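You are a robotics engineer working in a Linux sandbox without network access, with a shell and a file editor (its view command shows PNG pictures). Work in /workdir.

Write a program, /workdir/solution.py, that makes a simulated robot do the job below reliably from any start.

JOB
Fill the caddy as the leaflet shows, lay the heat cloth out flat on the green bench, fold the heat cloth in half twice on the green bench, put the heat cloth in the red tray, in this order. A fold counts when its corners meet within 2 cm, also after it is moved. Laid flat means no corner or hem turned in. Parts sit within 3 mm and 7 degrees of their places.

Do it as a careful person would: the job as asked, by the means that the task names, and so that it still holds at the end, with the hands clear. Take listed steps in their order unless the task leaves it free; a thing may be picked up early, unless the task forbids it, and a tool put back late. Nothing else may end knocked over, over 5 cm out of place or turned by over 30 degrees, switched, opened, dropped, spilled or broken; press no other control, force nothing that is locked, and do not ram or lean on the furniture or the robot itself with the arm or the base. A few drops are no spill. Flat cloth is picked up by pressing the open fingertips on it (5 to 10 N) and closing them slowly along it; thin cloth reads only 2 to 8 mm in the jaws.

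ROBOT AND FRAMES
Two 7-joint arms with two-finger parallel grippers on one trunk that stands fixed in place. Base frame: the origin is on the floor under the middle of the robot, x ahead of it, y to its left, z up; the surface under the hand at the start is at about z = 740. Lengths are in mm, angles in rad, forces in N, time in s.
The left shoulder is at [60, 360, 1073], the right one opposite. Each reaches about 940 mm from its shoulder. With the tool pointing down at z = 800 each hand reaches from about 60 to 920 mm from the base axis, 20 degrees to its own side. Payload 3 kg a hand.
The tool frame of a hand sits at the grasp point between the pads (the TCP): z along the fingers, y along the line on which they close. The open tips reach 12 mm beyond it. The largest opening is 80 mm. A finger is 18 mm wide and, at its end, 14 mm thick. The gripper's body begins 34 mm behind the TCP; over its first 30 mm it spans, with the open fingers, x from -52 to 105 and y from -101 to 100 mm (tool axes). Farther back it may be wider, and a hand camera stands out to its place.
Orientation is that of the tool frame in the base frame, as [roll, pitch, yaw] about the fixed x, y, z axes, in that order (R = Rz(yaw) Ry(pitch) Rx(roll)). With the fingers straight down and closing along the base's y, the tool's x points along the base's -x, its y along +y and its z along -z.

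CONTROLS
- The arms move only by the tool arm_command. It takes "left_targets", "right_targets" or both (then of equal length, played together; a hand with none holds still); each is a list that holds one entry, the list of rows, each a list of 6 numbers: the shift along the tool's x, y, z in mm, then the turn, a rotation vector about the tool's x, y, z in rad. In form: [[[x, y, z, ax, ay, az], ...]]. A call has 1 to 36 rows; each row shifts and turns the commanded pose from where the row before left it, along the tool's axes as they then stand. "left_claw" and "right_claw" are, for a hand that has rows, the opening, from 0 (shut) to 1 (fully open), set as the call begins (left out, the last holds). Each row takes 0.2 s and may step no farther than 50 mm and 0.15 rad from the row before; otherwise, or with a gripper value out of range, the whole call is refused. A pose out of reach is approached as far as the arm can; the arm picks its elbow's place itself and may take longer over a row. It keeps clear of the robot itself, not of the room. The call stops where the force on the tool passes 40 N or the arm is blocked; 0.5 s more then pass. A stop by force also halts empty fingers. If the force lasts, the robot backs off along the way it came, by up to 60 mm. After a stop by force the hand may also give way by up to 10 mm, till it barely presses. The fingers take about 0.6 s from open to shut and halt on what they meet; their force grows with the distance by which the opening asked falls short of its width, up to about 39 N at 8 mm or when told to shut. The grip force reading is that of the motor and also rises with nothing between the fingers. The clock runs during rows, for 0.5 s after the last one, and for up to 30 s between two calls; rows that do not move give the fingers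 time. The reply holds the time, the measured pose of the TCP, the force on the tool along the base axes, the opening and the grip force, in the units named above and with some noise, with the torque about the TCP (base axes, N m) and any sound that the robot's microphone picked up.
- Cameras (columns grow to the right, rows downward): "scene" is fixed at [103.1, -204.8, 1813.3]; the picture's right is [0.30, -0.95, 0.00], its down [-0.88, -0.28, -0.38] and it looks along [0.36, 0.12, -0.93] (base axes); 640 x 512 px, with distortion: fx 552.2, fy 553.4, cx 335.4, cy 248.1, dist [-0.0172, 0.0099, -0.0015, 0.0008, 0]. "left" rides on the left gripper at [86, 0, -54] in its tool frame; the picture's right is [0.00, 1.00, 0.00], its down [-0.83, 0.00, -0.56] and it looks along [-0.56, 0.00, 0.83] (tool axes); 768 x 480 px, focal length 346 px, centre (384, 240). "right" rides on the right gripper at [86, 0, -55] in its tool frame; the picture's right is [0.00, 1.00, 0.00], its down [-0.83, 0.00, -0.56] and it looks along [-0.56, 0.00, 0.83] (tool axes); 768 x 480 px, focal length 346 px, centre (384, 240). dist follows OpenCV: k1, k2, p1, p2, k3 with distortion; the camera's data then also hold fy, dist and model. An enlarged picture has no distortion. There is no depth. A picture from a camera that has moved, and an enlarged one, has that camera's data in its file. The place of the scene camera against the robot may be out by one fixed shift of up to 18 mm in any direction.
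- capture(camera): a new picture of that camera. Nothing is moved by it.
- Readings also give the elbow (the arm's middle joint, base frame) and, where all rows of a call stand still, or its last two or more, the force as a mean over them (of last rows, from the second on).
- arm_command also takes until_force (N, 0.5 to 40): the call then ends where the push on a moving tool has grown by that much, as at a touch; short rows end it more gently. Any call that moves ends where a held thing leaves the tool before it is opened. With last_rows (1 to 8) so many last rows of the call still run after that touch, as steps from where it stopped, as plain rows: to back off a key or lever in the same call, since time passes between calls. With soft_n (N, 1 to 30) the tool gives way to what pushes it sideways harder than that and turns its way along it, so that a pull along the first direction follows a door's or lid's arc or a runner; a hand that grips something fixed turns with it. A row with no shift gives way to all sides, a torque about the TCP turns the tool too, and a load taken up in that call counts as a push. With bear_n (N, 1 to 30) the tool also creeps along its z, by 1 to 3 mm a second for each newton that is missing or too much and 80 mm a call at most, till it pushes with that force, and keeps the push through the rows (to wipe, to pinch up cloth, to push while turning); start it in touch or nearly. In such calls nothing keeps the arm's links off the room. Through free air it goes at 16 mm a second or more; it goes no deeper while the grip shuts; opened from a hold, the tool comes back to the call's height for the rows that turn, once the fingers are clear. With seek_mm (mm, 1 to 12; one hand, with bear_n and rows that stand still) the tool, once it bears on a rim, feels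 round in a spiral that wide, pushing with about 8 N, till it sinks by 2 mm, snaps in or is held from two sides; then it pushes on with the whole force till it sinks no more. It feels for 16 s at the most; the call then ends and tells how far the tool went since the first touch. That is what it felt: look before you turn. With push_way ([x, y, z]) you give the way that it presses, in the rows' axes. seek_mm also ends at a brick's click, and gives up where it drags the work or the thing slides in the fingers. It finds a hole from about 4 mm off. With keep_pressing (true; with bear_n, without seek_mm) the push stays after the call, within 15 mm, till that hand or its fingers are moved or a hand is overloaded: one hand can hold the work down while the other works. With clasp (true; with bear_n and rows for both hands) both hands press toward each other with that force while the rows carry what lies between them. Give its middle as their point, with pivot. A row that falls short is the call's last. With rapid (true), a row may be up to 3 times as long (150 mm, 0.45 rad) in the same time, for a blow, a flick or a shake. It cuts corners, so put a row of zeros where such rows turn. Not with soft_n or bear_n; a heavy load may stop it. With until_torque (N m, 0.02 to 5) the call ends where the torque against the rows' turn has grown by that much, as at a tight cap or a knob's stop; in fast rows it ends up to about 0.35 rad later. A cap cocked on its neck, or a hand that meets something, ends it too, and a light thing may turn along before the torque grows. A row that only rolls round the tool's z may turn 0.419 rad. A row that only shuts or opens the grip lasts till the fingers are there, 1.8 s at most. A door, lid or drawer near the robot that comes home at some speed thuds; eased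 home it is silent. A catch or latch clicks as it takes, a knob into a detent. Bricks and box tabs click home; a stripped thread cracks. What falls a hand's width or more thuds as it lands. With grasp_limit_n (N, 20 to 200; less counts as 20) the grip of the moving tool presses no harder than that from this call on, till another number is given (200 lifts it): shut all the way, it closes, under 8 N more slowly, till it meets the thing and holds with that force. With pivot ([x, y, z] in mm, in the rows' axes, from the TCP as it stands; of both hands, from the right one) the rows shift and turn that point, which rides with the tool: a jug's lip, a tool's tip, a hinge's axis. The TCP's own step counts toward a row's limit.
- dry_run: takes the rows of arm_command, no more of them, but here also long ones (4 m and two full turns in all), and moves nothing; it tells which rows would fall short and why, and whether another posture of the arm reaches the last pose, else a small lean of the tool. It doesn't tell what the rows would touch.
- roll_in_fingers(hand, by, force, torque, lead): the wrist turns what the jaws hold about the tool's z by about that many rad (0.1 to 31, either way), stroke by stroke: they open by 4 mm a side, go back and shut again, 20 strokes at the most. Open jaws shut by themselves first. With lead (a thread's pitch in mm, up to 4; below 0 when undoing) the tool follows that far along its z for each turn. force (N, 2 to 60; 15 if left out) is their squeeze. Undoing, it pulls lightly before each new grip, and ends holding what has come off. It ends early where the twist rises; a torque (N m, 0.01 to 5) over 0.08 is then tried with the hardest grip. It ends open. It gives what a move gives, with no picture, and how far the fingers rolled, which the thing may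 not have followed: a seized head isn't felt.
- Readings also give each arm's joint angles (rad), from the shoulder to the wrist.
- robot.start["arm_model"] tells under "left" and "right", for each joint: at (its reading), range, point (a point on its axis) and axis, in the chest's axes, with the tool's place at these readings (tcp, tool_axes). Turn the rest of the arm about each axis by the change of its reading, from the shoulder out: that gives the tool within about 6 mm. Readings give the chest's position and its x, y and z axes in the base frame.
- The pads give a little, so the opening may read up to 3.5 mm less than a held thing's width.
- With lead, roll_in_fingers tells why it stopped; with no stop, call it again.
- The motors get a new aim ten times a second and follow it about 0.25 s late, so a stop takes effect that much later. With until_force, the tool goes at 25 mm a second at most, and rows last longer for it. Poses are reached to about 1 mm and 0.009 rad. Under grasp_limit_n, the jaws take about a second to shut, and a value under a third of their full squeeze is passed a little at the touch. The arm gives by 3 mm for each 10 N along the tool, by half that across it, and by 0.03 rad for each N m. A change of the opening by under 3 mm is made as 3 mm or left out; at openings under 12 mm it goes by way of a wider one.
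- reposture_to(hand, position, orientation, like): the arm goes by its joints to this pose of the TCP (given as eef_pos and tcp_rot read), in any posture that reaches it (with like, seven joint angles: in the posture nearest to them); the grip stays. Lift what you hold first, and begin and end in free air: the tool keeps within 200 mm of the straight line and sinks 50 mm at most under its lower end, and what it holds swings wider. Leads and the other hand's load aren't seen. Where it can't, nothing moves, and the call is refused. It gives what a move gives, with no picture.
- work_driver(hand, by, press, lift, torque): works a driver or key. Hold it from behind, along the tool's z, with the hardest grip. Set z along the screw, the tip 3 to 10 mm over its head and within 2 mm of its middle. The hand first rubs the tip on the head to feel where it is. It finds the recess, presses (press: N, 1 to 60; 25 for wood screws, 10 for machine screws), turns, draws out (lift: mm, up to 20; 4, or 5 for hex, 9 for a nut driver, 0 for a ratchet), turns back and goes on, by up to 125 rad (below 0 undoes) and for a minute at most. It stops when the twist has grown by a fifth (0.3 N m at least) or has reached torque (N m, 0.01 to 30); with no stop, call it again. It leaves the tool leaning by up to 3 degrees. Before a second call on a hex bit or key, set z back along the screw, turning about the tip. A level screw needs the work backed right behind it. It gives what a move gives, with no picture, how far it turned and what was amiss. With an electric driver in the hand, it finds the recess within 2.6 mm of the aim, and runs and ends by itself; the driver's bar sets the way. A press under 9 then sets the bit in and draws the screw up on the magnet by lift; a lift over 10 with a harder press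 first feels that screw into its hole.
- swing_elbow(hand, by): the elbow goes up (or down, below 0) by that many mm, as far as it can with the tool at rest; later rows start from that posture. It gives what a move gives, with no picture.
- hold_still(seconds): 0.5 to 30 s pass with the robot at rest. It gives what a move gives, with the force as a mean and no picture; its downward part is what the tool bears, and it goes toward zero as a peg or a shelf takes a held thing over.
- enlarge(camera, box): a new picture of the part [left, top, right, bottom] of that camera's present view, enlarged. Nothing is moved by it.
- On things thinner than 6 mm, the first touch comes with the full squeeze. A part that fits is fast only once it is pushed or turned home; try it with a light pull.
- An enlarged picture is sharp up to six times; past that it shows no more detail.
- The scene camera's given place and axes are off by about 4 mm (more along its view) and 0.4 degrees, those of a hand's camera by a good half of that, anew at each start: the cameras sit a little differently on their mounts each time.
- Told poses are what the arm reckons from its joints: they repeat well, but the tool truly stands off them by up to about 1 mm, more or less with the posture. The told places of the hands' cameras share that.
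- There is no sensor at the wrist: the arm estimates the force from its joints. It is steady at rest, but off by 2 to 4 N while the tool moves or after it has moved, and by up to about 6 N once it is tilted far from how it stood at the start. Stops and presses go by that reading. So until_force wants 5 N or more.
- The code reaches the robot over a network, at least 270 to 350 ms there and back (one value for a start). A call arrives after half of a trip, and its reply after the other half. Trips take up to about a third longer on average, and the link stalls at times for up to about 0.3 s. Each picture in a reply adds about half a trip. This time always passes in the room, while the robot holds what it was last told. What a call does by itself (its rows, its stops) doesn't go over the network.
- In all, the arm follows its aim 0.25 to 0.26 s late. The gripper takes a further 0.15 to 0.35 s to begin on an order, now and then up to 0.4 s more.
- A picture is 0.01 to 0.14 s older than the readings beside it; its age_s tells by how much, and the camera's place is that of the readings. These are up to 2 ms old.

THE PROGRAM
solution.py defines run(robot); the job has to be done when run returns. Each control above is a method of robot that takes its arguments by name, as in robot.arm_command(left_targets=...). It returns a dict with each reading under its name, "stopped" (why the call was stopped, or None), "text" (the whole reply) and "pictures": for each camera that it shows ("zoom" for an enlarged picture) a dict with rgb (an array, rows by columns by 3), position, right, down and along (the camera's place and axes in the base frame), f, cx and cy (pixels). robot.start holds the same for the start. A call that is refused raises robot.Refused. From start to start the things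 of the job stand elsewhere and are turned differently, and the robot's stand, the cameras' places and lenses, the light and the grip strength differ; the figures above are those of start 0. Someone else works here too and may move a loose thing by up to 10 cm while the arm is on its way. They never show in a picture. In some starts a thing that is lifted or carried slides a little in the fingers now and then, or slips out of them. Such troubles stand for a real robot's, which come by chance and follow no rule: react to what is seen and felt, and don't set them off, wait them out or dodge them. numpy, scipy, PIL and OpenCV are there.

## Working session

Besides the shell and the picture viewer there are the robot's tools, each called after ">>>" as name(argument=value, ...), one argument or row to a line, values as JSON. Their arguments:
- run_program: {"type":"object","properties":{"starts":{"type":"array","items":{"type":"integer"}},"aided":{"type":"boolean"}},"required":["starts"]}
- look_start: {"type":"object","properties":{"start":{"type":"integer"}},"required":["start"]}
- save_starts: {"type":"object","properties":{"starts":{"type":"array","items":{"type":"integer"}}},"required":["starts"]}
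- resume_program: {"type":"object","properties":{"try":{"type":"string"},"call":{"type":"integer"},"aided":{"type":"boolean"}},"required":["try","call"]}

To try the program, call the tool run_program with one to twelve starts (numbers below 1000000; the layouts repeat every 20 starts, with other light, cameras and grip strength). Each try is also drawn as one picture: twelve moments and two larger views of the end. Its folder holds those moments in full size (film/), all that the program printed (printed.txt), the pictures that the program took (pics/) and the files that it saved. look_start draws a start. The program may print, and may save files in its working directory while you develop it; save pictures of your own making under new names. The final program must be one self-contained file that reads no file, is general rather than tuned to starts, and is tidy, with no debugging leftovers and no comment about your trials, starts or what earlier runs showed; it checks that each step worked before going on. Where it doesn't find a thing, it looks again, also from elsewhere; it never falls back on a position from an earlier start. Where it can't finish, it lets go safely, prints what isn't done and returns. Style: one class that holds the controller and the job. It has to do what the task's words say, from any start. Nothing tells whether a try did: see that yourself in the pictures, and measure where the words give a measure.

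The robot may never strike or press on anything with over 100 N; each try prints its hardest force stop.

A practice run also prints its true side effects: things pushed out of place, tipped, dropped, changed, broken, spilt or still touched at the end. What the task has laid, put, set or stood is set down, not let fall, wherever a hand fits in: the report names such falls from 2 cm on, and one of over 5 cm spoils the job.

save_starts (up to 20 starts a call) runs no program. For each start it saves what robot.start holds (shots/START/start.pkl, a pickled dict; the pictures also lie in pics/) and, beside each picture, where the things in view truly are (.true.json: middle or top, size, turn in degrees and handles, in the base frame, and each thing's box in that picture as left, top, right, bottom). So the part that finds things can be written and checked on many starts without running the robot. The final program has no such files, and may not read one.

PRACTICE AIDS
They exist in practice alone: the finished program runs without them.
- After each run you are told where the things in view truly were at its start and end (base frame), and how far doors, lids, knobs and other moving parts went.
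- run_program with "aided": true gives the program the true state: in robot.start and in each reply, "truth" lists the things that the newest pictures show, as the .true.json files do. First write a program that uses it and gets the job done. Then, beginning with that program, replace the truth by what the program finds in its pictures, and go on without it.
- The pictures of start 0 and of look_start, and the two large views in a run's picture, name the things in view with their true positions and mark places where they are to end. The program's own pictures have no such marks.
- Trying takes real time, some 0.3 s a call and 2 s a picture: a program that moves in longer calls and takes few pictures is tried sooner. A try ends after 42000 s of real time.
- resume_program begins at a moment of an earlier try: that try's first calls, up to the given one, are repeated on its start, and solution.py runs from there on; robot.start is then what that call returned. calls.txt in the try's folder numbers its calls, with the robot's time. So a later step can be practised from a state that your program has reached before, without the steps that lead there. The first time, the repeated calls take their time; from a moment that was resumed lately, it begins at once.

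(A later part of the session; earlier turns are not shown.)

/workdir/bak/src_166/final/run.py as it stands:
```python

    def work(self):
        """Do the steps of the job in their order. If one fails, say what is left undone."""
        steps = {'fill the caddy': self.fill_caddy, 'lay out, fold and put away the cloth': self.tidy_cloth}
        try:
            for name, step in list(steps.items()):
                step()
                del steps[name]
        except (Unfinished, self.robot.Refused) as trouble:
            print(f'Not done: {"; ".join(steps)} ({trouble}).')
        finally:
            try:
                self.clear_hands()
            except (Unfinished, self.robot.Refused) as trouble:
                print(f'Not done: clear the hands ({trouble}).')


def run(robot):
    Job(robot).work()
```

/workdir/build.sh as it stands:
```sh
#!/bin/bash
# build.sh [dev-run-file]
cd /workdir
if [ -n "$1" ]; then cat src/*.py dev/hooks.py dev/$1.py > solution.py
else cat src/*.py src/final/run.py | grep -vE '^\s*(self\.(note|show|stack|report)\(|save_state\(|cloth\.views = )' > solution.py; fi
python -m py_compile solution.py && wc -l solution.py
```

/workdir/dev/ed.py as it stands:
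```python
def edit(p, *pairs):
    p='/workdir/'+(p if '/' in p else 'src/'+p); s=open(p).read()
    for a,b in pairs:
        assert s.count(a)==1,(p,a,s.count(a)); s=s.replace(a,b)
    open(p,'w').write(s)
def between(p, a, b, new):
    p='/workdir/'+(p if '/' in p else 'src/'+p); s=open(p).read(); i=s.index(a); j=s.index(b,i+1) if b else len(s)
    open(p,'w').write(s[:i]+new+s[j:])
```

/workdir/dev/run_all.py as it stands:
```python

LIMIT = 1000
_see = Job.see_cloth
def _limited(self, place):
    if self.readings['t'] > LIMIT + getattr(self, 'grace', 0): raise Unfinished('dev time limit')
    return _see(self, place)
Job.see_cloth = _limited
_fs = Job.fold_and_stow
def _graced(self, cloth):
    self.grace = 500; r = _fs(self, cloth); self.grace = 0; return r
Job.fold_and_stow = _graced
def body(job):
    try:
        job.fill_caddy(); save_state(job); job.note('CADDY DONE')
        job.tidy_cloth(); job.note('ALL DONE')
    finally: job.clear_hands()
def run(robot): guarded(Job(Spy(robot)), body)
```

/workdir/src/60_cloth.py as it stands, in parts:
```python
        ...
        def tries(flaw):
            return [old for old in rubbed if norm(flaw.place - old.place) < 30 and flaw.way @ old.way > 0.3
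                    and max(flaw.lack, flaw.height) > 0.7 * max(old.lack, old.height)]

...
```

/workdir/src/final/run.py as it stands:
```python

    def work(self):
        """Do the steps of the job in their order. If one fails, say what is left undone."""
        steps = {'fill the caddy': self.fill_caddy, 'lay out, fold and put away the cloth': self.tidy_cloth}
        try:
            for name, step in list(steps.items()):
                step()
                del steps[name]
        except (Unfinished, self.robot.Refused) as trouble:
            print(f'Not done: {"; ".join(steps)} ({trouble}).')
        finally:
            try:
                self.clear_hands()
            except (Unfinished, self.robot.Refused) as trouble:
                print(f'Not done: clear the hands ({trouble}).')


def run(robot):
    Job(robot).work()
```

```bash
cd /workdir && ./build.sh && (python -m pyflakes solution.py 2>&1 | head) ; cp solution.py /tmp/clean.py; sed -i 's/^LIMIT = 1000/LIMIT = 1200/' dev/run_all.py && ./build.sh run_all && nproc
```

```text
2489 solution.py
python3.13: No module named pyflakes
2646 solution.py
2
```

>>> run_program(
  starts=[583,575,580,573,594,596,597,598,599,601,602,603],
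  aided=true,
)

```text
start 583: the program ran to its end; ended at 1341 s after 563 calls; force stops 0; side effects: none; picture: runs/170_start583/film.png
truly, at the start (base frame, mm): wooden caddy middle [455.0, 296.0, 757.0], turned -107.0 degrees; green stringer tube middle [437.0, 440.0, 797.0], turned -109.0 degrees; red stringer tube middle [579.0, 364.0, 797.0], turned -104.0 degrees; blue stringer tube middle [564.0, 216.0, 797.0], turned -107.0 degrees; black stringer tube middle [669.0, 171.0, 797.0], turned -62.0 degrees; short candle middle [345.0, 414.0, 779.0], turned -54.0 degrees; short candle middle [426.0, 501.0, 779.0], turned -60.0 degrees; candle block middle [261.0, 315.0, 765.0], turned -32.0 degrees; glue bottle middle [310.0, 159.0, 784.0], turned 168.0 degrees; heat cloth middle [496.0, 13.0, 762.0], its own corners [[455.0, 98.0, 749.0], [431.0, -33.0, 743.0], [518.0, -133.0, 741.0], [519.0, 81.0, 741.0]], 29% lying open; green bench top [570.0, 43.0, 740.0], turned 90.0 degrees; kit tray top [440.0, -335.0, 744.0], turned -90.0 degrees; leaflet middle [713.0, 423.0, 873.0], turned -91.0 degrees; red tray middle [440.0, -335.0, 755.0], turned -90.0 degrees
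truly, at the end (base frame, mm): wooden caddy middle [455.0, 297.0, 757.0], turned -107.0 degrees; green stringer tube middle [463.0, 228.0, 805.0], turned -112.0 degrees; red stringer tube middle [500.0, 349.0, 805.0], turned -106.0 degrees; blue stringer tube middle [476.0, 268.0, 805.0], turned -110.0 degrees; black stringer tube middle [488.0, 308.0, 805.0], turned -67.0 degrees; short candle middle [445.0, 362.0, 787.0], turned 28.0 degrees; short candle middle [434.0, 323.0, 787.0], turned -94.0 degrees; candle block middle [423.0, 287.0, 773.0], turned -107.0 degrees; glue bottle middle [410.0, 248.0, 792.0], turned 146.0 degrees; heat cloth middle [538.0, -57.0, 742.0], its own corners [[695.0, 121.0, 741.0], [364.0, 91.0, 741.0], [374.0, -224.0, 742.0], [690.0, -193.0, 741.0]], 98% lying open; green bench top [570.0, 43.0, 740.0], turned 90.0 degrees; kit tray top [439.0, -340.0, 744.0], turned -90.0 degrees; red tray middle [439.0, -340.0, 755.0], turned -90.0 degrees; leaflet middle [713.0, 423.0, 873.0], turned -91.0 degrees
A fold did not come out true. Spreading the cloth anew.

start 575: the program ran to its end; ended at 801 s after 352 calls; force stops 0; side effects: none; picture: runs/170_start575/film.png
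truly, at the start (base frame, mm): wooden caddy middle [396.0, 235.0, 757.0], turned -165.0 degrees; green stringer tube middle [642.0, 458.0, 797.0], turned -66.0 degrees; red stringer tube middle [553.0, 395.0, 797.0], turned -90.0 degrees; blue stringer tube middle [550.0, 313.0, 797.0], turned -81.0 degrees; black stringer tube middle [554.0, 252.0, 797.0], turned -112.0 degrees; short candle middle [328.0, 518.0, 779.0], turned -118.0 degrees; short candle middle [266.0, 372.0, 779.0], turned -93.0 degrees; candle block middle [417.0, 360.0, 765.0], turned -73.0 degrees; glue bottle middle [415.0, 455.0, 784.0], turned -114.0 degrees; heat cloth middle [448.0, 10.0, 760.0], its own corners [[416.0, 89.0, 767.0], [362.0, -9.0, 745.0], [439.0, -132.0, 741.0], [575.0, 84.0, 741.0]], 34% lying open; green bench top [570.0, 43.0, 740.0], turned 90.0 degrees; kit tray top [440.0, -335.0, 744.0], turned -90.0 degrees; leaflet middle [773.0, 340.0, 873.0], turned -91.0 degrees
truly, at the end (base frame, mm): wooden caddy middle [400.0, 236.0, 757.0], turned -165.0 degrees; green stringer tube middle [346.0, 193.0, 805.0], turned -65.0 degrees; red stringer tube middle [467.0, 225.0, 805.0], turned -90.0 degrees; blue stringer tube middle [386.0, 204.0, 805.0], turned -80.0 degrees; black stringer tube middle [427.0, 214.0, 805.0], turned -111.0 degrees; short candle middle [450.0, 278.0, 787.0], turned -123.0 degrees; short candle middle [411.0, 267.0, 787.0], turned 3.0 degrees; candle block middle [374.0, 259.0, 773.0], turned -75.0 degrees; glue bottle middle [334.0, 248.0, 792.0], turned -108.0 degrees; heat cloth middle [440.0, -337.0, 747.0], its own corners [[529.0, -266.0, 746.0], [530.0, -269.0, 745.0], [527.0, -269.0, 752.0], [526.0, -263.0, 752.0]], 26% lying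 open; green bench top [570.0, 43.0, 740.0], turned 90.0 degrees; kit tray top [441.0, -333.0, 744.0], turned -90.0 degrees; red tray middle [441.0, -333.0, 755.0], turned -90.0 degrees; leaflet middle [773.0, 340.0, 873.0], turned -91.0 degrees

start 580: the program ran to its end; ended at 1498 s after 636 calls; force stops 2, the hardest at 52 N; side effects: none; picture: runs/170_start580/film.png
truly, at the start (base frame, mm): wooden caddy middle [434.0, 250.0, 757.0], turned 25.0 degrees; green stringer tube middle [587.0, 342.0, 797.0], turned -82.0 degrees; red stringer tube middle [608.0, 216.0, 797.0], turned -75.0 degrees; blue stringer tube middle [428.0, 53.0, 797.0], turned -102.0 degrees; black stringer tube middle [591.0, 126.0, 797.0], turned -124.0 degrees; short candle middle [283.0, 350.0, 779.0], turned -97.0 degrees; short candle middle [257.0, 141.0, 779.0], turned -62.0 degrees; candle block middle [532.0, 37.0, 765.0], turned -132.0 degrees; glue bottle middle [347.0, -111.0, 784.0], turned 85.0 degrees; heat cloth middle [491.0, -115.0, 759.0], its own corners [[451.0, -11.0, 741.0], [424.0, -156.0, 753.0], [492.0, -268.0, 753.0], [606.0, -71.0, 741.0]], 37% lying open; green bench top [570.0, -107.0, 740.0], turned 90.0 degrees; kit tray top [440.0, -485.0, 744.0], turned -90.0 degrees; red tray middle [440.0, -485.0, 755.0], turned -90.0 degrees; leaflet middle [771.0, 85.0, 873.0], turned -80.0 degrees
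truly, at the end (base frame, mm): wooden caddy middle [431.0, 249.0, 757.0], turned 25.0 degrees; green stringer tube middle [476.0, 301.0, 805.0], turned -82.0 degrees; red stringer tube middle [362.0, 248.0, 805.0], turned -75.0 degrees; blue stringer tube middle [438.0, 284.0, 805.0], turned -104.0 degrees; black stringer tube middle [400.0, 266.0, 805.0], turned -125.0 degrees; short candle middle [425.0, 216.0, 787.0], turned -128.0 degrees; short candle middle [388.0, 198.0, 787.0], turned -62.0 degrees; candle block middle [460.0, 232.0, 773.0], turned -155.0 degrees; glue bottle middle [498.0, 248.0, 792.0], turned 85.0 degrees; heat cloth middle [449.0, -492.0, 749.0], its own corners [[538.0, -419.0, 754.0], [533.0, -418.0, 752.0], [538.0, -425.0, 747.0], [539.0, -423.0, 745.0]], 26% lying open; green bench top [570.0, -107.0, 740.0], turned 90.0 degrees; kit tray top [441.0, -486.0, 744.0], turned -90.0 degrees; red tray middle [441.0, -486.0, 755.0], turned -90.0 degrees
A fold did not come out true. Spreading the cloth anew.

start 573: the program ran to its end; ended at 1276 s after 525 calls; force stops 7, the hardest at 60 N; side effects: none; picture: runs/170_start573/film.png
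truly, at the start (base frame, mm): wooden caddy middle [434.0, 157.0, 757.0], turned -64.0 degrees; green stringer tube middle [513.0, 323.0, 797.0], turned -61.0 degrees; red stringer tube middle [577.0, 330.0, 797.0], turned -77.0 degrees; blue stringer tube middle [555.0, 254.0, 797.0], turned -76.0 degrees; black stringer tube middle [595.0, 169.0, 797.0], turned -117.0 degrees; short candle middle [292.0, 378.0, 779.0], turned -63.0 degrees; short candle middle [433.0, 374.0, 779.0], turned -110.0 degrees; candle block middle [311.0, 76.0, 765.0], turned -175.0 degrees; glue bottle middle [300.0, 159.0, 784.0], turned -57.0 degrees; heat cloth middle [472.0, -73.0, 758.0], its own corners [[408.0, 42.0, 742.0], [391.0, -91.0, 744.0], [483.0, -220.0, 741.0], [561.0, 18.0, 741.0]], 36% lying open; green bench top [570.0, -57.0, 740.0], turned 90.0 degrees; leaflet middle [757.0, 215.0, 873.0], turned -94.0 degrees; red tray middle [440.0, -435.0, 755.0], turned -90.0 degrees
truly, at the end (base frame, mm): wooden caddy middle [433.0, 154.0, 757.0], turned -64.0 degrees; green stringer tube middle [486.0, 110.0, 805.0], turned -61.0 degrees; red stringer tube middle [430.0, 223.0, 805.0], turned -77.0 degrees; blue stringer tube middle [468.0, 148.0, 805.0], turned -77.0 degrees; black stringer tube middle [449.0, 185.0, 805.0], turned -117.0 degrees; short candle middle [381.0, 195.0, 787.0], turned -155.0 degrees; short candle middle [400.0, 159.0, 787.0], turned -104.0 degrees; candle block middle [416.0, 125.0, 773.0], turned -64.0 degrees; glue bottle middle [434.0, 89.0, 792.0], turned -52.0 degrees; heat cloth middle [419.0, -196.0, 749.0], its own corners [[494.0, -220.0, 749.0], [511.0, -294.0, 745.0], [546.0, -78.0, 767.0], [288.0, -36.0, 741.0]], 50%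 lying open; green bench top [570.0, -57.0, 740.0], turned 90.0 degrees; kit tray top [441.0, -436.0, 744.0], turned -90.0 degrees; red tray middle [441.0, -436.0, 755.0], turned -90.0 degrees; leaflet middle [757.0, 215.0, 873.0], turned -94.0 degrees
A fold did not come out true. Spreading the cloth anew.

start 594: the program ran to its end; ended at 843 s after 388 calls; force stops 1, the hardest at 50 N; side effects: none; picture: runs/170_start594/film.png
truly, at the start (base frame, mm): wooden caddy middle [510.0, 473.0, 757.0], turned 88.0 degrees; green stringer tube middle [600.0, 276.0, 797.0], turned -82.0 degrees; red stringer tube middle [542.0, 294.0, 797.0], turned -83.0 degrees; blue stringer tube middle [667.0, 150.0, 797.0], turned -113.0 degrees; black stringer tube middle [661.0, 247.0, 797.0], turned -76.0 degrees; short candle middle [417.0, 463.0, 779.0], turned -115.0 degrees; short candle middle [429.0, 338.0, 779.0], turned -78.0 degrees; candle block middle [605.0, 424.0, 765.0], turned 99.0 degrees; glue bottle middle [537.0, 239.0, 784.0], turned 91.0 degrees; heat cloth middle [547.0, -54.0, 759.0], its own corners [[515.0, 38.0, 748.0], [447.0, -61.0, 751.0], [546.0, -197.0, 741.0], [639.0, -23.0, 741.0]], 34% lying open; green bench top [670.0, -7.0, 740.0], turned 90.0 degrees; kit tray top [540.0, -385.0, 744.0], turned -90.0 degrees; red tray middle [540.0, -385.0, 755.0], turned -90.0 degrees; leaflet middle [850.0, 299.0, 873.0], turned -101.0 degrees
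truly, at the end (base frame, mm): wooden caddy middle [510.0, 470.0, 757.0], turned 88.0 degrees; green stringer tube middle [485.0, 534.0, 805.0], turned -84.0 degrees; red stringer tube middle [480.0, 409.0, 805.0], turned -86.0 degrees; blue stringer tube middle [482.0, 492.0, 805.0], turned -115.0 degrees; black stringer tube middle [481.0, 451.0, 805.0], turned -79.0 degrees; short candle middle [537.0, 450.0, 787.0], turned 49.0 degrees; short candle middle [535.0, 410.0, 787.0], turned -78.0 degrees; candle block middle [539.0, 488.0, 773.0], turned 88.0 degrees; glue bottle middle [540.0, 529.0, 792.0], turned 89.0 degrees; heat cloth middle [533.0, -388.0, 747.0], its own corners [[607.0, -302.0, 751.0], [602.0, -303.0, 745.0], [607.0, -305.0, 748.0], [610.0, -304.0, 751.0]], 26% lying open; green bench top [670.0, -7.0, 740.0], turned 90.0 degrees; kit tray top [542.0, -391.0, 744.0], turned -90.0 degrees; red tray middle [542.0, -391.0, 755.0], turned -90.0 degrees

start 596: the program ran to its end; ended at 601 s after 274 calls; force stops 0; side effects: none; picture: runs/170_start596/film.png
truly, at the start (base frame, mm): wooden caddy middle [519.0, 327.0, 757.0], turned -82.0 degrees; green stringer tube middle [617.0, 415.0, 797.0], turned -101.0 degrees; red stringer tube middle [622.0, 293.0, 797.0], turned -71.0 degrees; blue stringer tube middle [617.0, 201.0, 797.0], turned -62.0 degrees; black stringer tube middle [615.0, 124.0, 797.0], turned -69.0 degrees; short candle middle [412.0, 466.0, 779.0], turned -113.0 degrees; short candle middle [356.0, 261.0, 779.0], turned -127.0 degrees; candle block middle [559.0, 172.0, 765.0], turned -37.0 degrees; glue bottle middle [445.0, 543.0, 784.0], turned 109.0 degrees; heat cloth middle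 [537.0, -24.0, 759.0], its own corners [[526.0, 71.0, 747.0], [455.0, -52.0, 741.0], [499.0, -168.0, 741.0], [672.0, 14.0, 741.0]], 30% lying open; green bench top [670.0, -7.0, 740.0], turned 90.0 degrees; kit tray top [540.0, -385.0, 744.0], turned -90.0 degrees; red tray middle [540.0, -385.0, 755.0], turned -90.0 degrees; leaflet middle [829.0, 302.0, 873.0], turned -99.0 degrees
truly, at the end (base frame, mm): wooden caddy middle [519.0, 331.0, 757.0], turned -83.0 degrees; green stringer tube middle [555.0, 272.0, 805.0], turned -105.0 degrees; red stringer tube middle [538.0, 396.0, 805.0], turned -74.0 degrees; blue stringer tube middle [550.0, 314.0, 805.0], turned -64.0 degrees; black stringer tube middle [544.0, 355.0, 805.0], turned -72.0 degrees; short candle middle [489.0, 346.0, 787.0], turned -160.0 degrees; short candle middle [484.0, 387.0, 787.0], turned -130.0 degrees; candle block middle [494.0, 309.0, 773.0], turned -83.0 degrees; glue bottle middle [498.0, 267.0, 792.0], turned 106.0 degrees; heat cloth middle [527.0, -88.0, 741.0], its own corners [[368.0, 92.0, 741.0], [367.0, -229.0, 762.0], [687.0, -264.0, 741.0], [701.0, 66.0, 741.0]], 100% lying open; green bench top [670.0, -7.0, 740.0], turned 90.0 degrees; kit tray top [540.0, -387.0, 744.0], turned -90.0 degrees; red tray middle [540.0, -387.0, 755.0], turned -90.0 degrees
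CRASH

start 597: the program ran to its end; ended at 942 s after 416 calls; force stops 0; side effects: none; picture: runs/170_start597/film.png
truly, at the start (base frame, mm): wooden caddy middle [512.0, 123.0, 757.0], turned 175.0 degrees; green stringer tube middle [654.0, 379.0, 797.0], turned -55.0 degrees; red stringer tube middle [597.0, 215.0, 797.0], turned -72.0 degrees; blue stringer tube middle [625.0, 320.0, 797.0], turned -81.0 degrees; black stringer tube middle [775.0, 93.0, 797.0], turned -86.0 degrees; short candle middle [499.0, 434.0, 779.0], turned -122.0 degrees; short candle middle [500.0, 377.0, 779.0], turned -97.0 degrees; candle block middle [413.0, 454.0, 765.0], turned -136.0 degrees; glue bottle middle [629.0, 451.0, 784.0], turned 21.0 degrees; heat cloth middle [622.0, -56.0, 759.0], its own corners [[585.0, 23.0, 746.0], [533.0, -115.0, 741.0], [651.0, -112.0, 769.0], [701.0, -36.0, 741.0]], 32% lying open; green bench top [670.0, -7.0, 740.0], turned 90.0 degrees; kit tray top [540.0, -385.0, 744.0], turned -90.0 degrees; red tray middle [540.0, -385.0, 755.0], turned -90.0 degrees; leaflet middle [835.0, 364.0, 873.0], turned -97.0 degrees
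truly, at the end (base frame, mm): wooden caddy middle [513.0, 123.0, 757.0], turned 174.0 degrees; green stringer tube middle [448.0, 102.0, 805.0], turned -57.0 degrees; red stringer tube middle [573.0, 90.0, 805.0], turned -52.0 degrees; blue stringer tube middle [490.0, 98.0, 805.0], turned -82.0 degrees; black stringer tube middle [532.0, 94.0, 805.0], turned -69.0 degrees; short candle middle [535.0, 149.0, 787.0], turned -121.0 degrees; short candle middle [576.0, 146.0, 787.0], turned -98.0 degrees; candle block middle [498.0, 154.0, 773.0], turned 174.0 degrees; glue bottle middle [457.0, 158.0, 792.0], turned 21.0 degrees; heat cloth middle [539.0, -385.0, 747.0], its own corners [[615.0, -300.0, 749.0], [613.0, -301.0, 745.0], [619.0, -308.0, 746.0], [619.0, -304.0, 747.0]], 26% lying open; green bench top [670.0, -7.0, 740.0], turned 90.0 degrees; kit tray top [542.0, -384.0, 744.0], turned -90.0 degrees; red tray middle [542.0, -384.0, 755.0], turned -90.0 degrees

start 598: the program ran to its end; ended at 724 s after 317 calls; force stops 1, the hardest at 51 N; side effects: none; picture: runs/170_start598/film.png
truly, at the start (base frame, mm): wooden caddy middle [499.0, 246.0, 757.0], turned -61.0 degrees; green stringer tube middle [542.0, 391.0, 797.0], turned -92.0 degrees; red stringer tube middle [613.0, 414.0, 797.0], turned -76.0 degrees; blue stringer tube middle [666.0, 189.0, 797.0], turned -113.0 degrees; black stringer tube middle [646.0, 279.0, 797.0], turned -71.0 degrees; short candle middle [447.0, 481.0, 779.0], turned -109.0 degrees; short candle middle [404.0, 381.0, 779.0], turned -57.0 degrees; candle block middle [334.0, 321.0, 765.0], turned -173.0 degrees; glue bottle middle [351.0, 153.0, 784.0], turned 48.0 degrees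; heat cloth middle [537.0, 56.0, 761.0], its own corners [[473.0, 131.0, 751.0], [480.0, -6.0, 741.0], [583.0, -83.0, 741.0], [626.0, 169.0, 742.0]], 35% lying open; green bench top [620.0, 43.0, 740.0], turned 90.0 degrees; kit tray top [490.0, -335.0, 744.0], turned -90.0 degrees; leaflet middle [811.0, 290.0, 873.0], turned -91.0 degrees; red tray middle [490.0, -335.0, 755.0], turned -90.0 degrees
truly, at the end (base frame, mm): wooden caddy middle [499.0, 241.0, 757.0], turned -61.0 degrees; green stringer tube middle [554.0, 200.0, 805.0], turned -93.0 degrees; red stringer tube middle [493.0, 310.0, 805.0], turned -74.0 degrees; blue stringer tube middle [533.0, 236.0, 805.0], turned -115.0 degrees; black stringer tube middle [513.0, 273.0, 805.0], turned -72.0 degrees; short candle middle [445.0, 280.0, 787.0], turned -108.0 degrees; short candle middle [465.0, 245.0, 787.0], turned -100.0 degrees; candle block middle [483.0, 212.0, 773.0], turned -61.0 degrees; glue bottle middle [502.0, 176.0, 792.0], turned 47.0 degrees; heat cloth middle [502.0, -70.0, 743.0], its own corners [[309.0, 62.0, 741.0], [361.0, -219.0, 741.0], [684.0, -214.0, 749.0], [638.0, 108.0, 752.0]], 92% lying open; green bench top [620.0, 43.0, 740.0], turned 90.0 degrees; kit tray top [490.0, -336.0, 744.0], turned -90.0 degrees; red tray middle [490.0, -336.0, 755.0], turned -90.0 degrees
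CRASH

start 599: the program ran to its end; ended at 614 s after 274 calls; force stops 0; side effects: none; picture: runs/170_start599/film.png
truly, at the start (base frame, mm): wooden caddy middle [578.0, 426.0, 757.0], turned 76.0 degrees; green stringer tube middle [776.0, 330.0, 797.0], turned -57.0 degrees; red stringer tube middle [631.0, 206.0, 797.0], turned -79.0 degrees; blue stringer tube middle [681.0, 282.0, 797.0], turned -117.0 degrees; black stringer tube middle [722.0, 161.0, 797.0], turned -107.0 degrees; short candle middle [415.0, 391.0, 779.0], turned -85.0 degrees; short candle middle [462.0, 390.0, 779.0], turned -52.0 degrees; candle block middle [571.0, 244.0, 765.0], turned -140.0 degrees; glue bottle middle [776.0, 179.0, 784.0], turned 174.0 degrees; heat cloth middle [570.0, -36.0, 760.0], its own corners [[539.0, 56.0, 749.0], [489.0, -58.0, 742.0], [560.0, -187.0, 741.0], [682.0, 15.0, 741.0]], 32% lying open; green bench top [720.0, -7.0, 740.0], turned 90.0 degrees; kit tray top [590.0, -385.0, 744.0], turned -90.0 degrees; red tray middle [590.0, -385.0, 755.0], turned -90.0 degrees
truly, at the end (base frame, mm): wooden caddy middle [576.0, 422.0, 757.0], turned 76.0 degrees; green stringer tube middle [563.0, 490.0, 805.0], turned -53.0 degrees; red stringer tube middle [533.0, 367.0, 805.0], turned -77.0 degrees; blue stringer tube middle [554.0, 448.0, 805.0], turned -116.0 degrees; black stringer tube middle [544.0, 408.0, 805.0], turned -107.0 degrees; short candle middle [589.0, 357.0, 787.0], turned -83.0 degrees; short candle middle [598.0, 397.0, 787.0], turned 88.0 degrees; candle block middle [608.0, 433.0, 773.0], turned -103.0 degrees; glue bottle middle [617.0, 473.0, 792.0], turned -19.0 degrees; heat cloth middle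 [557.0, 33.0, 742.0], its own corners [[397.0, 198.0, 741.0], [394.0, -126.0, 742.0], [718.0, -138.0, 745.0], [726.0, 191.0, 742.0]], 98% lying open; green bench top [720.0, -7.0, 740.0], turned 90.0 degrees; kit tray top [590.0, -383.0, 744.0], turned -90.0 degrees; red tray middle [590.0, -383.0, 755.0], turned -90.0 degrees
CRASH

start 601: the program ran to its end; ended at 628 s after 286 calls; force stops 1, the hardest at 53 N; side effects: none; picture: runs/170_start601/film.png
truly, at the start (base frame, mm): wooden caddy middle [622.0, 442.0, 757.0], turned 170.0 degrees; green stringer tube middle [615.0, 309.0, 797.0], turned -89.0 degrees; red stringer tube middle [674.0, 297.0, 797.0], turned -68.0 degrees; blue stringer tube middle [591.0, 164.0, 797.0], turned -65.0 degrees; black stringer tube middle [718.0, 58.0, 797.0], turned -79.0 degrees; short candle middle [504.0, 272.0, 779.0], turned -123.0 degrees; short candle middle [383.0, 342.0, 779.0], turned -121.0 degrees; candle block middle [603.0, 235.0, 765.0], turned 101.0 degrees; glue bottle middle [425.0, 175.0, 784.0], turned -49.0 degrees; heat cloth middle [546.0, -106.0, 760.0], its own corners [[539.0, -5.0, 741.0], [491.0, -136.0, 753.0], [505.0, -260.0, 762.0], [667.0, -60.0, 741.0]], 37% lying open; green bench top [670.0, -57.0, 740.0], turned 90.0 degrees; kit tray top [540.0, -435.0, 744.0], turned -90.0 degrees; red tray middle [540.0, -435.0, 755.0], turned -90.0 degrees; leaflet middle [867.0, 215.0, 873.0], turned -89.0 degrees
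truly, at the end (base frame, mm): wooden caddy middle [621.0, 444.0, 757.0], turned 168.0 degrees; green stringer tube middle [553.0, 430.0, 805.0], turned -92.0 degrees; red stringer tube middle [677.0, 404.0, 805.0], turned -67.0 degrees; blue stringer tube middle [595.0, 421.0, 805.0], turned -67.0 degrees; black stringer tube middle [636.0, 412.0, 805.0], turned -80.0 degrees; short candle middle [646.0, 468.0, 787.0], turned -102.0 degrees; short candle middle [685.0, 459.0, 787.0], turned -123.0 degrees; candle block middle [609.0, 476.0, 773.0], turned 168.0 degrees; glue bottle middle [569.0, 483.0, 792.0], turned -52.0 degrees; heat cloth middle [533.0, -82.0, 742.0], its own corners [[381.0, 85.0, 753.0], [366.0, -237.0, 743.0], [696.0, -254.0, 741.0], [694.0, 76.0, 742.0]], 98% lying open; green bench top [670.0, -57.0, 740.0], turned 90.0 degrees; kit tray top [540.0, -437.0, 744.0], turned -90.0 degrees; red tray middle [540.0, -437.0, 755.0], turned -90.0 degrees
CRASH

start 602: the program ran to its end; ended at 613 s after 283 calls; force stops 0; side effects: none; picture: runs/170_start602/film.png
truly, at the start (base frame, mm): wooden caddy middle [596.0, 366.0, 757.0], turned 86.0 degrees; green stringer tube middle [702.0, 461.0, 797.0], turned -86.0 degrees; red stringer tube middle [698.0, 403.0, 797.0], turned -86.0 degrees; blue stringer tube middle [703.0, 346.0, 797.0], turned -56.0 degrees; black stringer tube middle [728.0, 124.0, 797.0], turned -104.0 degrees; short candle middle [531.0, 549.0, 779.0], turned -94.0 degrees; short candle middle [591.0, 498.0, 779.0], turned -55.0 degrees; candle block middle [506.0, 127.0, 765.0], turned -53.0 degrees; glue bottle middle [572.0, 576.0, 784.0], turned -100.0 degrees; heat cloth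 middle [589.0, 22.0, 760.0], its own corners [[553.0, 127.0, 747.0], [508.0, 3.0, 746.0], [546.0, -110.0, 741.0], [729.0, 63.0, 741.0]], 34% lying open; green bench top [720.0, 43.0, 740.0], turned 90.0 degrees; kit tray top [590.0, -335.0, 744.0], turned -90.0 degrees
truly, at the end (base frame, mm): wooden caddy middle [596.0, 363.0, 757.0], turned 86.0 degrees; green stringer tube middle [572.0, 429.0, 805.0], turned -84.0 degrees; red stringer tube middle [563.0, 303.0, 805.0], turned -85.0 degrees; blue stringer tube middle [569.0, 387.0, 805.0], turned -54.0 degrees; black stringer tube middle [567.0, 344.0, 805.0], turned -103.0 degrees; short candle middle [619.0, 302.0, 787.0], turned -92.0 degrees; short candle middle [622.0, 342.0, 787.0], turned -141.0 degrees; candle block middle [625.0, 380.0, 773.0], turned -94.0 degrees; glue bottle middle [628.0, 421.0, 792.0], turned -99.0 degrees; heat cloth middle [572.0, -18.0, 741.0], its own corners [[422.0, 162.0, 741.0], [390.0, -163.0, 741.0], [722.0, -197.0, 746.0], [744.0, 125.0, 758.0]], 99% lying open; green bench top [720.0, 43.0, 740.0], turned 90.0 degrees; kit tray top [590.0, -335.0, 744.0], turned -90.0 degrees; red tray middle [590.0, -335.0, 755.0], turned -90.0 degrees
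CRASH

start 603: the program ran to its end; ended at 678 s after 302 calls; force stops 1, the hardest at 57 N; side effects: none; picture: runs/170_start603/film.png
truly, at the start (base frame, mm): wooden caddy middle [455.0, 296.0, 757.0], turned -107.0 degrees; green stringer tube middle [437.0, 440.0, 797.0], turned -109.0 degrees; red stringer tube middle [579.0, 364.0, 797.0], turned -104.0 degrees; blue stringer tube middle [564.0, 216.0, 797.0], turned -107.0 degrees; black stringer tube middle [669.0, 171.0, 797.0], turned -62.0 degrees; short candle middle [345.0, 414.0, 779.0], turned -54.0 degrees; short candle middle [426.0, 501.0, 779.0], turned -60.0 degrees; candle block middle [261.0, 315.0, 765.0], turned -32.0 degrees; glue bottle middle [310.0, 159.0, 784.0], turned 168.0 degrees; heat cloth middle [496.0, 13.0, 762.0], its own corners [[455.0, 98.0, 749.0], [431.0, -33.0, 743.0], [518.0, -133.0, 741.0], [519.0, 81.0, 741.0]], 29% lying open; green bench top [570.0, 43.0, 740.0], turned 90.0 degrees; kit tray top [440.0, -335.0, 744.0], turned -90.0 degrees; leaflet middle [713.0, 423.0, 873.0], turned -91.0 degrees; red tray middle [440.0, -335.0, 755.0], turned -90.0 degrees
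truly, at the end (base frame, mm): wooden caddy middle [455.0, 300.0, 757.0], turned -108.0 degrees; green stringer tube middle [462.0, 231.0, 805.0], turned -112.0 degrees; red stringer tube middle [501.0, 351.0, 805.0], turned -108.0 degrees; blue stringer tube middle [475.0, 271.0, 805.0], turned -109.0 degrees; black stringer tube middle [488.0, 311.0, 805.0], turned -66.0 degrees; short candle middle [446.0, 365.0, 787.0], turned 27.0 degrees; short candle middle [433.0, 327.0, 787.0], turned -95.0 degrees; candle block middle [422.0, 291.0, 773.0], turned -108.0 degrees; glue bottle middle [409.0, 252.0, 792.0], turned 151.0 degrees; heat cloth middle [527.0, -66.0, 741.0], its own corners [[370.0, 107.0, 741.0], [356.0, -219.0, 741.0], [682.0, -240.0, 749.0], [702.0, 89.0, 741.0]], 98% lying open; green bench top [570.0, 43.0, 740.0], turned 90.0 degrees; kit tray top [441.0, -339.0, 744.0], turned -90.0 degrees; red tray middle [441.0, -339.0, 755.0], turned -90.0 degrees; leaflet middle [713.0, 423.0, 873.0], turned -91.0 degrees
CRASH
```

```bash
cd /workdir; for s in 596 598 599 601 602 603; do echo "== $s"; grep -A30 -i traceback runs/170_start$s/log.txt | tail -14 | cut -c1-220; done; cat dev/hooks.py | head -170
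```

```text
== 596
    job.tidy_cloth(); job.note('ALL DONE')
    ~~~~~~~~~~~~~~^^
  File "solution.py", line 2497, in tidy_cloth
    while not self.fold_and_stow(self.spread_cloth()):
                                 ~~~~~~~~~~~~~~~~~^^
  File "solution.py", line 2627, in _attempt
    self.note('ATTEMPT', 0); c = _spread(self); save_state(self); return c
                                 ~~~~~~~^^^^^^
  File "solution.py", line 2269, in spread_cloth
    for last in tries(flaw)[-1:] * flipped:  # the same again if it helped, or else the other
                ~~~~~~~~~~~~~~~~~^~~~~~~~~
TypeError: can't multiply sequence by non-int of type 'numpy.bool'

[601] end
== 598
    job.tidy_cloth(); job.note('ALL DONE')
    ~~~~~~~~~~~~~~^^
  File "solution.py", line 2497, in tidy_cloth
    while not self.fold_and_stow(self.spread_cloth()):
                                 ~~~~~~~~~~~~~~~~~^^
  File "solution.py", line 2627, in _attempt
    self.note('ATTEMPT', 0); c = _spread(self); save_state(self); return c
                                 ~~~~~~~^^^^^^
  File "solution.py", line 2269, in spread_cloth
    for last in tries(flaw)[-1:] * flipped:  # the same again if it helped, or else the other
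                ~~~~~~~~~~~~~~~~~^~~~~~~~~
TypeError: can't multiply sequence by non-int of type 'numpy.bool'

[724] end
== 599
    job.tidy_cloth(); job.note('ALL DONE')
    ~~~~~~~~~~~~~~^^
  File "solution.py", line 2497, in tidy_cloth
    while not self.fold_and_stow(self.spread_cloth()):
                                 ~~~~~~~~~~~~~~~~~^^
  File "solution.py", line 2627, in _attempt
    self.note('ATTEMPT', 0); c = _spread(self); save_state(self); return c
                                 ~~~~~~~^^^^^^
  File "solution.py", line 2269, in spread_cloth
    for last in tries(flaw)[-1:] * flipped:  # the same again if it helped, or else the other
                ~~~~~~~~~~~~~~~~~^~~~~~~~~
TypeError: can't multiply sequence by non-int of type 'numpy.bool'

[614] end
== 601
    job.tidy_cloth(); job.note('ALL DONE')
    ~~~~~~~~~~~~~~^^
  File "solution.py", line 2497, in tidy_cloth
    while not self.fold_and_stow(self.spread_cloth()):
                                 ~~~~~~~~~~~~~~~~~^^
  File "solution.py", line 2627, in _attempt
    self.note('ATTEMPT', 0); c = _spread(self); save_state(self); return c
                                 ~~~~~~~^^^^^^
  File "solution.py", line 2269, in spread_cloth
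    for last in tries(flaw)[-1:] * flipped:  # the same again if it helped, or else the other
                ~~~~~~~~~~~~~~~~~^~~~~~~~~
TypeError: can't multiply sequence by non-int of type 'numpy.bool'

[628] end
== 602
    job.tidy_cloth(); job.note('ALL DONE')
    ~~~~~~~~~~~~~~^^
  File "solution.py", line 2497, in tidy_cloth
    while not self.fold_and_stow(self.spread_cloth()):
                                 ~~~~~~~~~~~~~~~~~^^
  File "solution.py", line 2627, in _attempt
    self.note('ATTEMPT', 0); c = _spread(self); save_state(self); return c
                                 ~~~~~~~^^^^^^
  File "solution.py", line 2269, in spread_cloth
    for last in tries(flaw)[-1:] * flipped:  # the same again if it helped, or else the other
                ~~~~~~~~~~~~~~~~~^~~~~~~~~
TypeError: can't multiply sequence by non-int of type 'numpy.bool'

[612] end
== 603
    job.tidy_cloth(); job.note('ALL DONE')
    ~~~~~~~~~~~~~~^^
  File "solution.py", line 2497, in tidy_cloth
    while not self.fold_and_stow(self.spread_cloth()):
                                 ~~~~~~~~~~~~~~~~~^^
  File "solution.py", line 2627, in _attempt
    self.note('ATTEMPT', 0); c = _spread(self); save_state(self); return c
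                                 ~~~~~~~^^^^^^
  File "solution.py", line 2269, in spread_cloth
    for last in tries(flaw)[-1:] * flipped:  # the same again if it helped, or else the other
                ~~~~~~~~~~~~~~~~~^~~~~~~~~
TypeError: can't multiply sequence by non-int of type 'numpy.bool'

[678] end


# ---- dev hooks (not in the final file)
import os, pickle, time, traceback
np.set_printoptions(precision=2, suppress=True, linewidth=200)
def _note(self, *a):
    with open('log.txt', 'a') as f: f.write(f"[{self.readings['t']:.0f}] " + ' '.join(str(np.round(x, 2) if isinstance(x, (float, np.floating)) else x) for x in a).replace('array', '').replace('np.float64', '') + '\n')
Job.note = _note
def _trace(name, show=lambda s, r, a: ''):
    f = getattr(Job, name)
    def g(self, *a, **k):
        r = f(self, *a, **k); t = show(self, r, a)
        if t is not None: self.note(name, t)
        return r
    setattr(Job, name, g)
def _odd(s, r, a):
    extra = [l for l in s.readings['text'].split('\n') if not l.startswith(('t:', 'left_', 'right_', 'stops so far', 'chest', 'left joints', 'right joints'))]
    if r is False and 'as much as was asked' not in str(extra): return (extra, [(h, s.pose(h).round(), np.atleast_2d(a[0][h])[-1].round()) for h in a[0]])
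_trace('move', _odd)
_trace('can_follow', lambda s, r, a: None if r else 'no')
_trace('reset_posture')
_look = Job.look
def _keep(self, hand, *a, **k):
    v = _look(self, hand, *a, **k); self.nv = getattr(self, 'nv', 0) + 1
    os.makedirs('views', exist_ok=True)
    pickle.dump(dict(png=cv2.imencode('.png', v.rgb.astype(np.uint8))[1], hand=hand, told=v.told, focal=v.focal, centre=v.centre, cast=v.cast, err=self.cameras[hand].error,
                     pose=self.pose(hand), poses={h: self.pose(h) for h in SHOULDERS}, width=self.width(hand), t=self.readings['t'], truth=getattr(self.robot, 'last_truth', None),
                     known={k: getattr(self, k, None) for k in ('caddy', 'leaflet', 'bench', 'tray')}), open(f'views/{self.nv:03d}.pkl', 'wb'))
    return v
Job.look = _keep
class Spy:
    def __init__(s, robot): s.r = robot; s.last_truth = None; s.Refused = robot.Refused; s.start = robot.start
    def __getattr__(s, n):
        f = getattr(s.r, n)
        def g(**k):
            r = f(**k)
            if n in ('capture', 'enlarge') and r.get('truth') is not None: s.last_truth = r['truth']
            if 'left_eef_pos' in r and n not in ('capture', 'enlarge'):
                ex = [l[:200] for l in r['text'].split('\n') if l and not l.startswith(('t:', 'left_', 'right_', 'stops so far', 'chest', 'left joints', 'right joints'))]
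                a = {q: (len(v[0]) if 'targets' in q else round(v * 80, 1) if 'claw' in q else v) for q, v in k.items()}
                with open('trace.txt', 'a') as o: o.write(f"{r['t']:.1f} {n[:5]} {a} " + ' | '.join(f"{np.round(r[h + '_eef_pos'], 1).tolist()} w{r[h + '_gripper_width']} g{r[h + '_finger_force']} F{np.round(r[h + '_wrist_force']).astype(int).tolist()} q{np.round(r[h + '_joint angles'], 1).tolist()} e{np.round(r[h + '_elbow']).astype(int).tolist()}" for h in ('left', 'right')) + f' {ex}\n')
            return r
        return g
def ortho(cloth):
    pts = at(cloth.cells, BENCH + np.where(cloth.mask, cv2.GaussianBlur(cloth.heights, (0, 0), 2), 1.5))
    v = cloth.views[-1]; im = sample(v, v.rgb, pts); free = sample(v, v.free, pts) > 0.99
    for v in cloth.views[:-1]:
        im[~free] = sample(v, v.rgb, pts)[~free]; free |= sample(v, v.free, pts) > 0.99
    im = im * 170 / np.percentile(im[cloth.mask].max(-1), 80)
    return np.ascontiguousarray(np.clip(im, 0, 255).astype(np.uint8)[::-1, ::-1])
def _show(self, cloth, plan, tag=''):
    os.makedirs('steps', exist_ok=True); self.ns = getattr(self, 'ns', 0) + 1
    im = ortho(cloth); n = im.shape[0]
    px = lambda p: tuple(int(round(n - 1 - a)) for a in ((np.asarray(p)[:2] - cloth.cells[0, 0]) / 1.25)[::-1])
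    truth = [t for t in (getattr(self.robot, 'last_truth', None) or []) if 'own_corners' in t]
    pickle.dump(dict(cloth={k: v for k, v in vars(cloth).items() if k not in ('views', 'cells')}, origin=cloth.cells[0, 0], shape=cloth.cells.shape, im=cv2.imencode('.jpg', im, [1, 95])[1], truth=truth and truth[0],
                     plan=plan, view=self.nv, t=self.readings['t'], known={k: getattr(self, k, None) for k in ('caddy', 'leaflet', 'bench', 'tray', 'square')}), open(f'steps/{self.ns:02d}.pkl', 'wb'))
    for t in truth:
        for i, c in enumerate(t['own_corners']): cv2.circle(im, px(c), 3, (0, 255, 255), -1); cv2.putText(im, str(i), px(np.array(c[:2]) + (4, -4)), 0, 0.6, (0, 255, 255), 2)
    for hand, p in (plan.pinches.items() if plan else []):
        d = across(heading(p.along)) * p.opening / 2
        cv2.line(im, px(p.place - d), px(p.place + d), (255, 0, 255) if hand == 'left' else (255, 255, 0), 2)
    if hasattr(plan, 'track'):
        cv2.arrowedLine(im, px(plan.track[0]), px(plan.track[-1]), (255, 0, 255) if plan.hand == 'left' else (255, 255, 0), 2)
        for h, p in plan.pinches.items(): cv2.circle(im, px(p.place), 6, (255, 0, 255) if h == 'left' else (255, 255, 0), 1)
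    cv2.putText(im, f"{self.ns} t{self.readings['t']:.0f} {cloth.share:.2f} {tag}", (4, 20), 0, 0.7, (255, 255, 255), 2)
    cv2.imwrite(f'steps/{self.ns:02d}.png', im[..., ::-1])
    self.note('STEP', self.ns, truth and np.round(truth[0]['own_corners']).tolist(), plan and {h: (p.round(), round(plan.pinches[h].opening)) for h, p in plan.poses.items()})
Job.show = _show
def save_state(job): pickle.dump({k: v for k, v in vars(job).items() if k not in ('robot', 'readings')}, open('state.pkl', 'wb'))
def restore(robot, src):
    job = Job(Spy(robot)); n = os.getcwd().split('start')[-1]
    vars(job).update(pickle.load(open(f'/workdir/runs/{src}_start{n}/state.pkl', 'rb'))); job.nv = job.ns = 0; job.parking['right'][1] = max(job.tray[1] - 60, -480)
    return job
def guarded(job, f):
    try: f(job)
    except Unfinished as e: job.note('UNFINISHED', e)
    except Exception: job.note(traceback.format_exc()); print('CRASH')
    job.note('end')
def corners_now(job):
    job.robot.capture(camera='left')
    t = [t for t in job.robot.last_truth if 'own_corners' in t]
    return np.array(t[0]['own_corners']) if t else None
_trace('grip', lambda s, r, a: (s.readings['stopped'], [(h, s.pose(h)[:3], s.force(h), s.width(h)) for h in a[0]]) if s.readings['stopped'] else None)
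def _truth(self):
    t = [t for t in (self.robot.capture(camera='scene').get('truth') or []) if 'own_corners' in t] if self.robot.start.get('truth') else []
    if not t: return None
    c = np.array(t[0]['own_corners']); d = sorted(round(float(norm(a - b))) for a, b in combinations(c, 2))
    if d[-1] < 120 or d[1] < 60: return (c - c[0] * (1, 1, 0) - (0, 0, 741)).astype(int).tolist() if d[-1] < 120 else '', d[-1:] if d[-1] < 120 else d[:2]
    return c.astype(int).tolist(), d
Job.truth = _truth
def _c4(self):
    t = [t for t in (self.robot.capture(camera='scene').get('truth') or []) if 'own_corners' in t] if self.robot.start.get('truth') else []
    return np.array(t[0]['own_corners']) if t else None
def _mark(self, name, direction, plan=None):
    X = _c4(self); self.qplan = plan; self.draws = 0
    if X is not None: setattr(self, name, set(np.argsort(X[:, :2] @ heading(direction))[2:].tolist())); return getattr(self, name)
Job.mark = _mark
def _stack(self, aside):
    plan = self.qplan; X = _c4(self); self.draws = getattr(self, 'draws', 0) + 1
    if X is None: return
    I, B, A = self.inner, self.lower, {0, 1, 2, 3}
    try: order = [list(s)[0] for s in ((A - I) & B, I & B, I - B, A - I - B)]
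    except IndexError: order = [0, 1, 2, 3]
    h, = plan.poses; X = X[order]; self.D = max(norm(a - b) for a, b in combinations(X, 2)); z = X[:, 2] - 741; X = X - X[1]
    a, tw = plan.place[2], plan.twist; self.D2 = max(norm((a - b)[:2]) for a, b in combinations(X, 2))
    self.note('stack', aside, round(tw), (-X[:, :2] @ heading(a + tw)).round().astype(int), (-X[:, :2] @ heading(a - tw)).round().astype(int), z.astype(int), round(self.D), round(self.D2), self.width(h))
Job.stack = _stack
def _elbow(s, r, a):
    low = [(h, np.round(s.readings[h + '_elbow']), s.pose(h).round()) for h in a[0] if s.readings.get(h + '_elbow', [0, 0, 1e4])[2] < 1150]
    if low and s.readings['t'] > getattr(s, 'te', 0): s.te = s.readings['t'] + 30; return 'ELBOW', low
_trace('move', _elbow)
def _report(self, cloth, length, crease):
    corners, tips, _ = find_corners(cloth); sides = np.sort(side_lengths(corners))
    self.note('FOLDED', length, is_oblong(cloth, length), sides.round(), [c.height for c in loose_corners(cloth, crease)], self.truth()); self.show(cloth, None, f'{sides.round()}')
Job.report = _report
_spread = Job.spread_cloth
def _attempt(self):
    self.note('ATTEMPT', 0); c = _spread(self); save_state(self); return c
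Job.spread_cloth = _attempt
Job.force = lambda self, hand: np.array(self.readings[hand + '_wrist_force'])
```

```bash
cd /workdir && python - <<'E'
import sys; sys.path.insert(0,'dev')
from ed import edit
edit('src/60_cloth.py', ("""                for last in tries(flaw)[-1:] * flipped:  # the same again if it helped, or else the other
""", """                if flipped and tries(flaw):  # the same again if it helped, or else the other
                    last = tries(flaw)[-1]
"""))
E
dev/S2.sh 170 | cut -c1-1200; cat dev/smoke.py
```

```text
573 !slip C424 |502: .4 hcc hcc hcc !53N H+5 !slip Q-65 hc |1116: hhc UNF dev time limit
575 C296 |374: .4 hcc H+6 !slip Q+9 Q+10 DONE769
580 C321 |400: .4 hch hcc H+7 !slip !slip Q+13 hh hh |962: .4 hhc hcc H+13 !slip Q+9 Q+11 DONE1465
583 C349 |432: .3 hch .9 .9 hcc H+4 !slip Q-22 hh |901: hhc .6 hhc .9 .9 hcc hcc UNF dev time limit
594 C280 |356: .4 hch hcc H+6 Q+8 Q+10 DONE833
596 C277 |356: .3 hcc hcc CRASH
597 !slip C347 |425: .3 hch .9 hcc H+10 !stop !slip Q+13 Q+9 DONE904
598 C399 |477: .4 hcc hcc CRASH
599 C320 |398: .3 hch hcc CRASH
601 C306 |383: .4 hch hcc CRASH
602 C274 |352: .3 hcc hcc CRASH
603 C342 |420: .3 hch hcc CRASH
import os,subprocess; subprocess.run(['/workdir/build.sh',os.environ.get('B','run_all')]); os.makedirs('/tmp/smoke',exist_ok=True); os.chdir('/tmp/smoke'); open('log.txt','w')
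exec(open('/workdir/dev/steps.py').read()); exec(open('/workdir/solution.py').read())
PARKED={'left': tool_pose((400, 330), 1080, -40), 'right': tool_pose((400, -350), 1080, 20)}
class Fake:
    Refused=KeyError; start={}
    def __init__(s): s.p={h:PARKED[h].copy() for h in PARKED}; s.w={h:80 for h in PARKED}; s.t=0
    def hold_still(s,**k): return s.read()
    def read(s):
        r=dict(t=s.t,stopped=None,text='')
        for h,p in s.p.items():
            r.update({h+'_eef_pos':p[:3].copy(),h+'_tcp_rot':orientation(p).as_euler('xyz'),h+'_gripper_width':s.w[h],h+'_finger_force':20,h+'_elbow':SHOULDERS[h]+(0,0,327),h+'_wrist_force':[0,0,0],h+'_wrist_torque':[0,0,0],
                      h+'_joint angles':[0]*6+[np.radians(p[3]-bearing(wrist_offset(h,p)))*(1 if h=='left' else -1)]})
        return r
    def arm_command(s,**k):
        for h in s.p:
            rows=k.get(h+'_targets',[[]])[0]; assert len(rows)<=36
            for r in rows:
                r=np.array(r); assert norm(r[:3])<=(150 if k.get("rapid") else 50) and norm(r[3:])<=0.15,r
                R=orientation(s.p[h]); e=(R*Rotation.from_rotvec(r[3:])*DOWN.inv()).as_euler('ZYX',degrees=True); e[0]=s.p[h][3]+wrap(e[0]-s.p[h][3]); s.p[h]=np.r_[s.p[h][:3]+R.apply(r[:3]),e]
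            if h+'_claw' in k: s.w[h]=max(k[h+'_claw']*80,6)
            s.t+=0.2*len(rows)
        return s.read()
    def dry_run(s,**k): return dict(text='every row is in reach')
def fake_job(run):
    job=Job.__new__(Job); job.robot=Fake(); job.readings=job.robot.read(); job.parking=PARKED; job.nv=0; job.avoided=[]; job.look=lambda *a: None; vars(job).update(pickle.load(open(f'/workdir/runs/{run}/state.pkl','rb'))); return job
def rect(pose,a,b):
    cells=grid(np.array(pose[:2])-260,np.array(pose[:2])+260,1.25); mask=gap(box(pose,(-a/2,-b/2),(a/2,b/2)),cells)<0
    return Record(cells=cells,mask=mask,heights=np.float32(mask*1.5),outline=outline_of(mask,cells),centre=np.array(pose[:2]),share=a*b/330**2)
def _sh(s,c,p,t=''):
    if t=='HALVE': s.hp=(round(wrap(bearing(p.poses['left']-p.poses['right'])-s.square[2],180)),round(p.turn))
Job.show=_sh
def _cloth_w(s, **k):
    r=_ac(s, **k)
    for h in s.p:
        if s.w[h]==6: s.w[h]=4.8
    return s.read()
_ac=Fake.arm_command; Fake.arm_command=_cloth_w
if __name__=='__main__':
  for run in sys.argv[1:]:
    job=fake_job(run); t=time.time(); job.loose=[]; job.tray=np.array(job.tray if job.tray_home is None else job.tray_home); job.tray_home=job.tray.copy(); job.bench=box((0,0,0),(job.bench[:,0].min(),job.tray[1]-232),job.bench.max(0)); job.truth=lambda: None
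    _st=Job.slide_tray; asides=[]
    def slide(a):
        asides.append(round(a)); job.see_tray=lambda: setattr(job,'tray',job.tray_home-(0,a,0)); _st(job,a)
    job.slide_tray=slide; job.make_room()
    c=rect(job.square,330,330); c.outline=c.outline+0.03*(c.outline-c.centre)[:,::-1]*(1,0)
    job.see_cloth=lambda p: c; job.see_corner=lambda *a: 30; job.released=[]; upper_side=lambda *a: np.array(eval(os.environ.get('UP','(0,0)'))); find_bias=lambda c: job.square[2]+float(os.environ.get("BIAS",45))
    h=job.halve(c); q=job.quarter(rect(h,165,330),h[2])
    q=job.qplan; ok=q and job.stow(rect(np.r_[q.place[:2],q.place[2]+45],165,165),q.place[2],True); job.slide_tray(0)
    print(run[4:],job.tray.round(),'sq',job.square,'half',h.round(),job.hp,'q',q and (q.place.round(),int(q.twist),*[(a[0],int(p[4]),q.paths[a][2][:2].round(),round(q.cost)) for a,p in q.poses.items()]),q and (ok-job.tray).round(),asides,round(time.time()-t,1))
    if os.environ.get('Q'): continue
    job.make_room(); job.note=lambda *a: None; t=time.time()
    c=rect(job.square,330,305); c.share=.93; res=[]
    job.show=lambda c,p,t='': res.append((t,p and len(p.poses),p and round(p.cost),p and round(norm(np.ptp([x[:2] for x in p.poses.values()],axis=0)))))
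    for f in find_flaws(c): job.rub(c,stroking(f),f.way); f.lack=10; job.rub(c,pressing(f),f.way)
    c=rect(job.square,330,330); job.relay(c,hem_choices(c,find_holds(c)),True); c=rect(job.square+(0,0,45),420,90); job.released=[placed((190,0),job.square+(0,0,45))]; job.relay(c,bundle_choices(c,find_holds(c),job.released))
    c=rect(q.place+(0,0,45),168,168); job.unfold(q.place); print('   ',res,round(time.time()-t,1))
```

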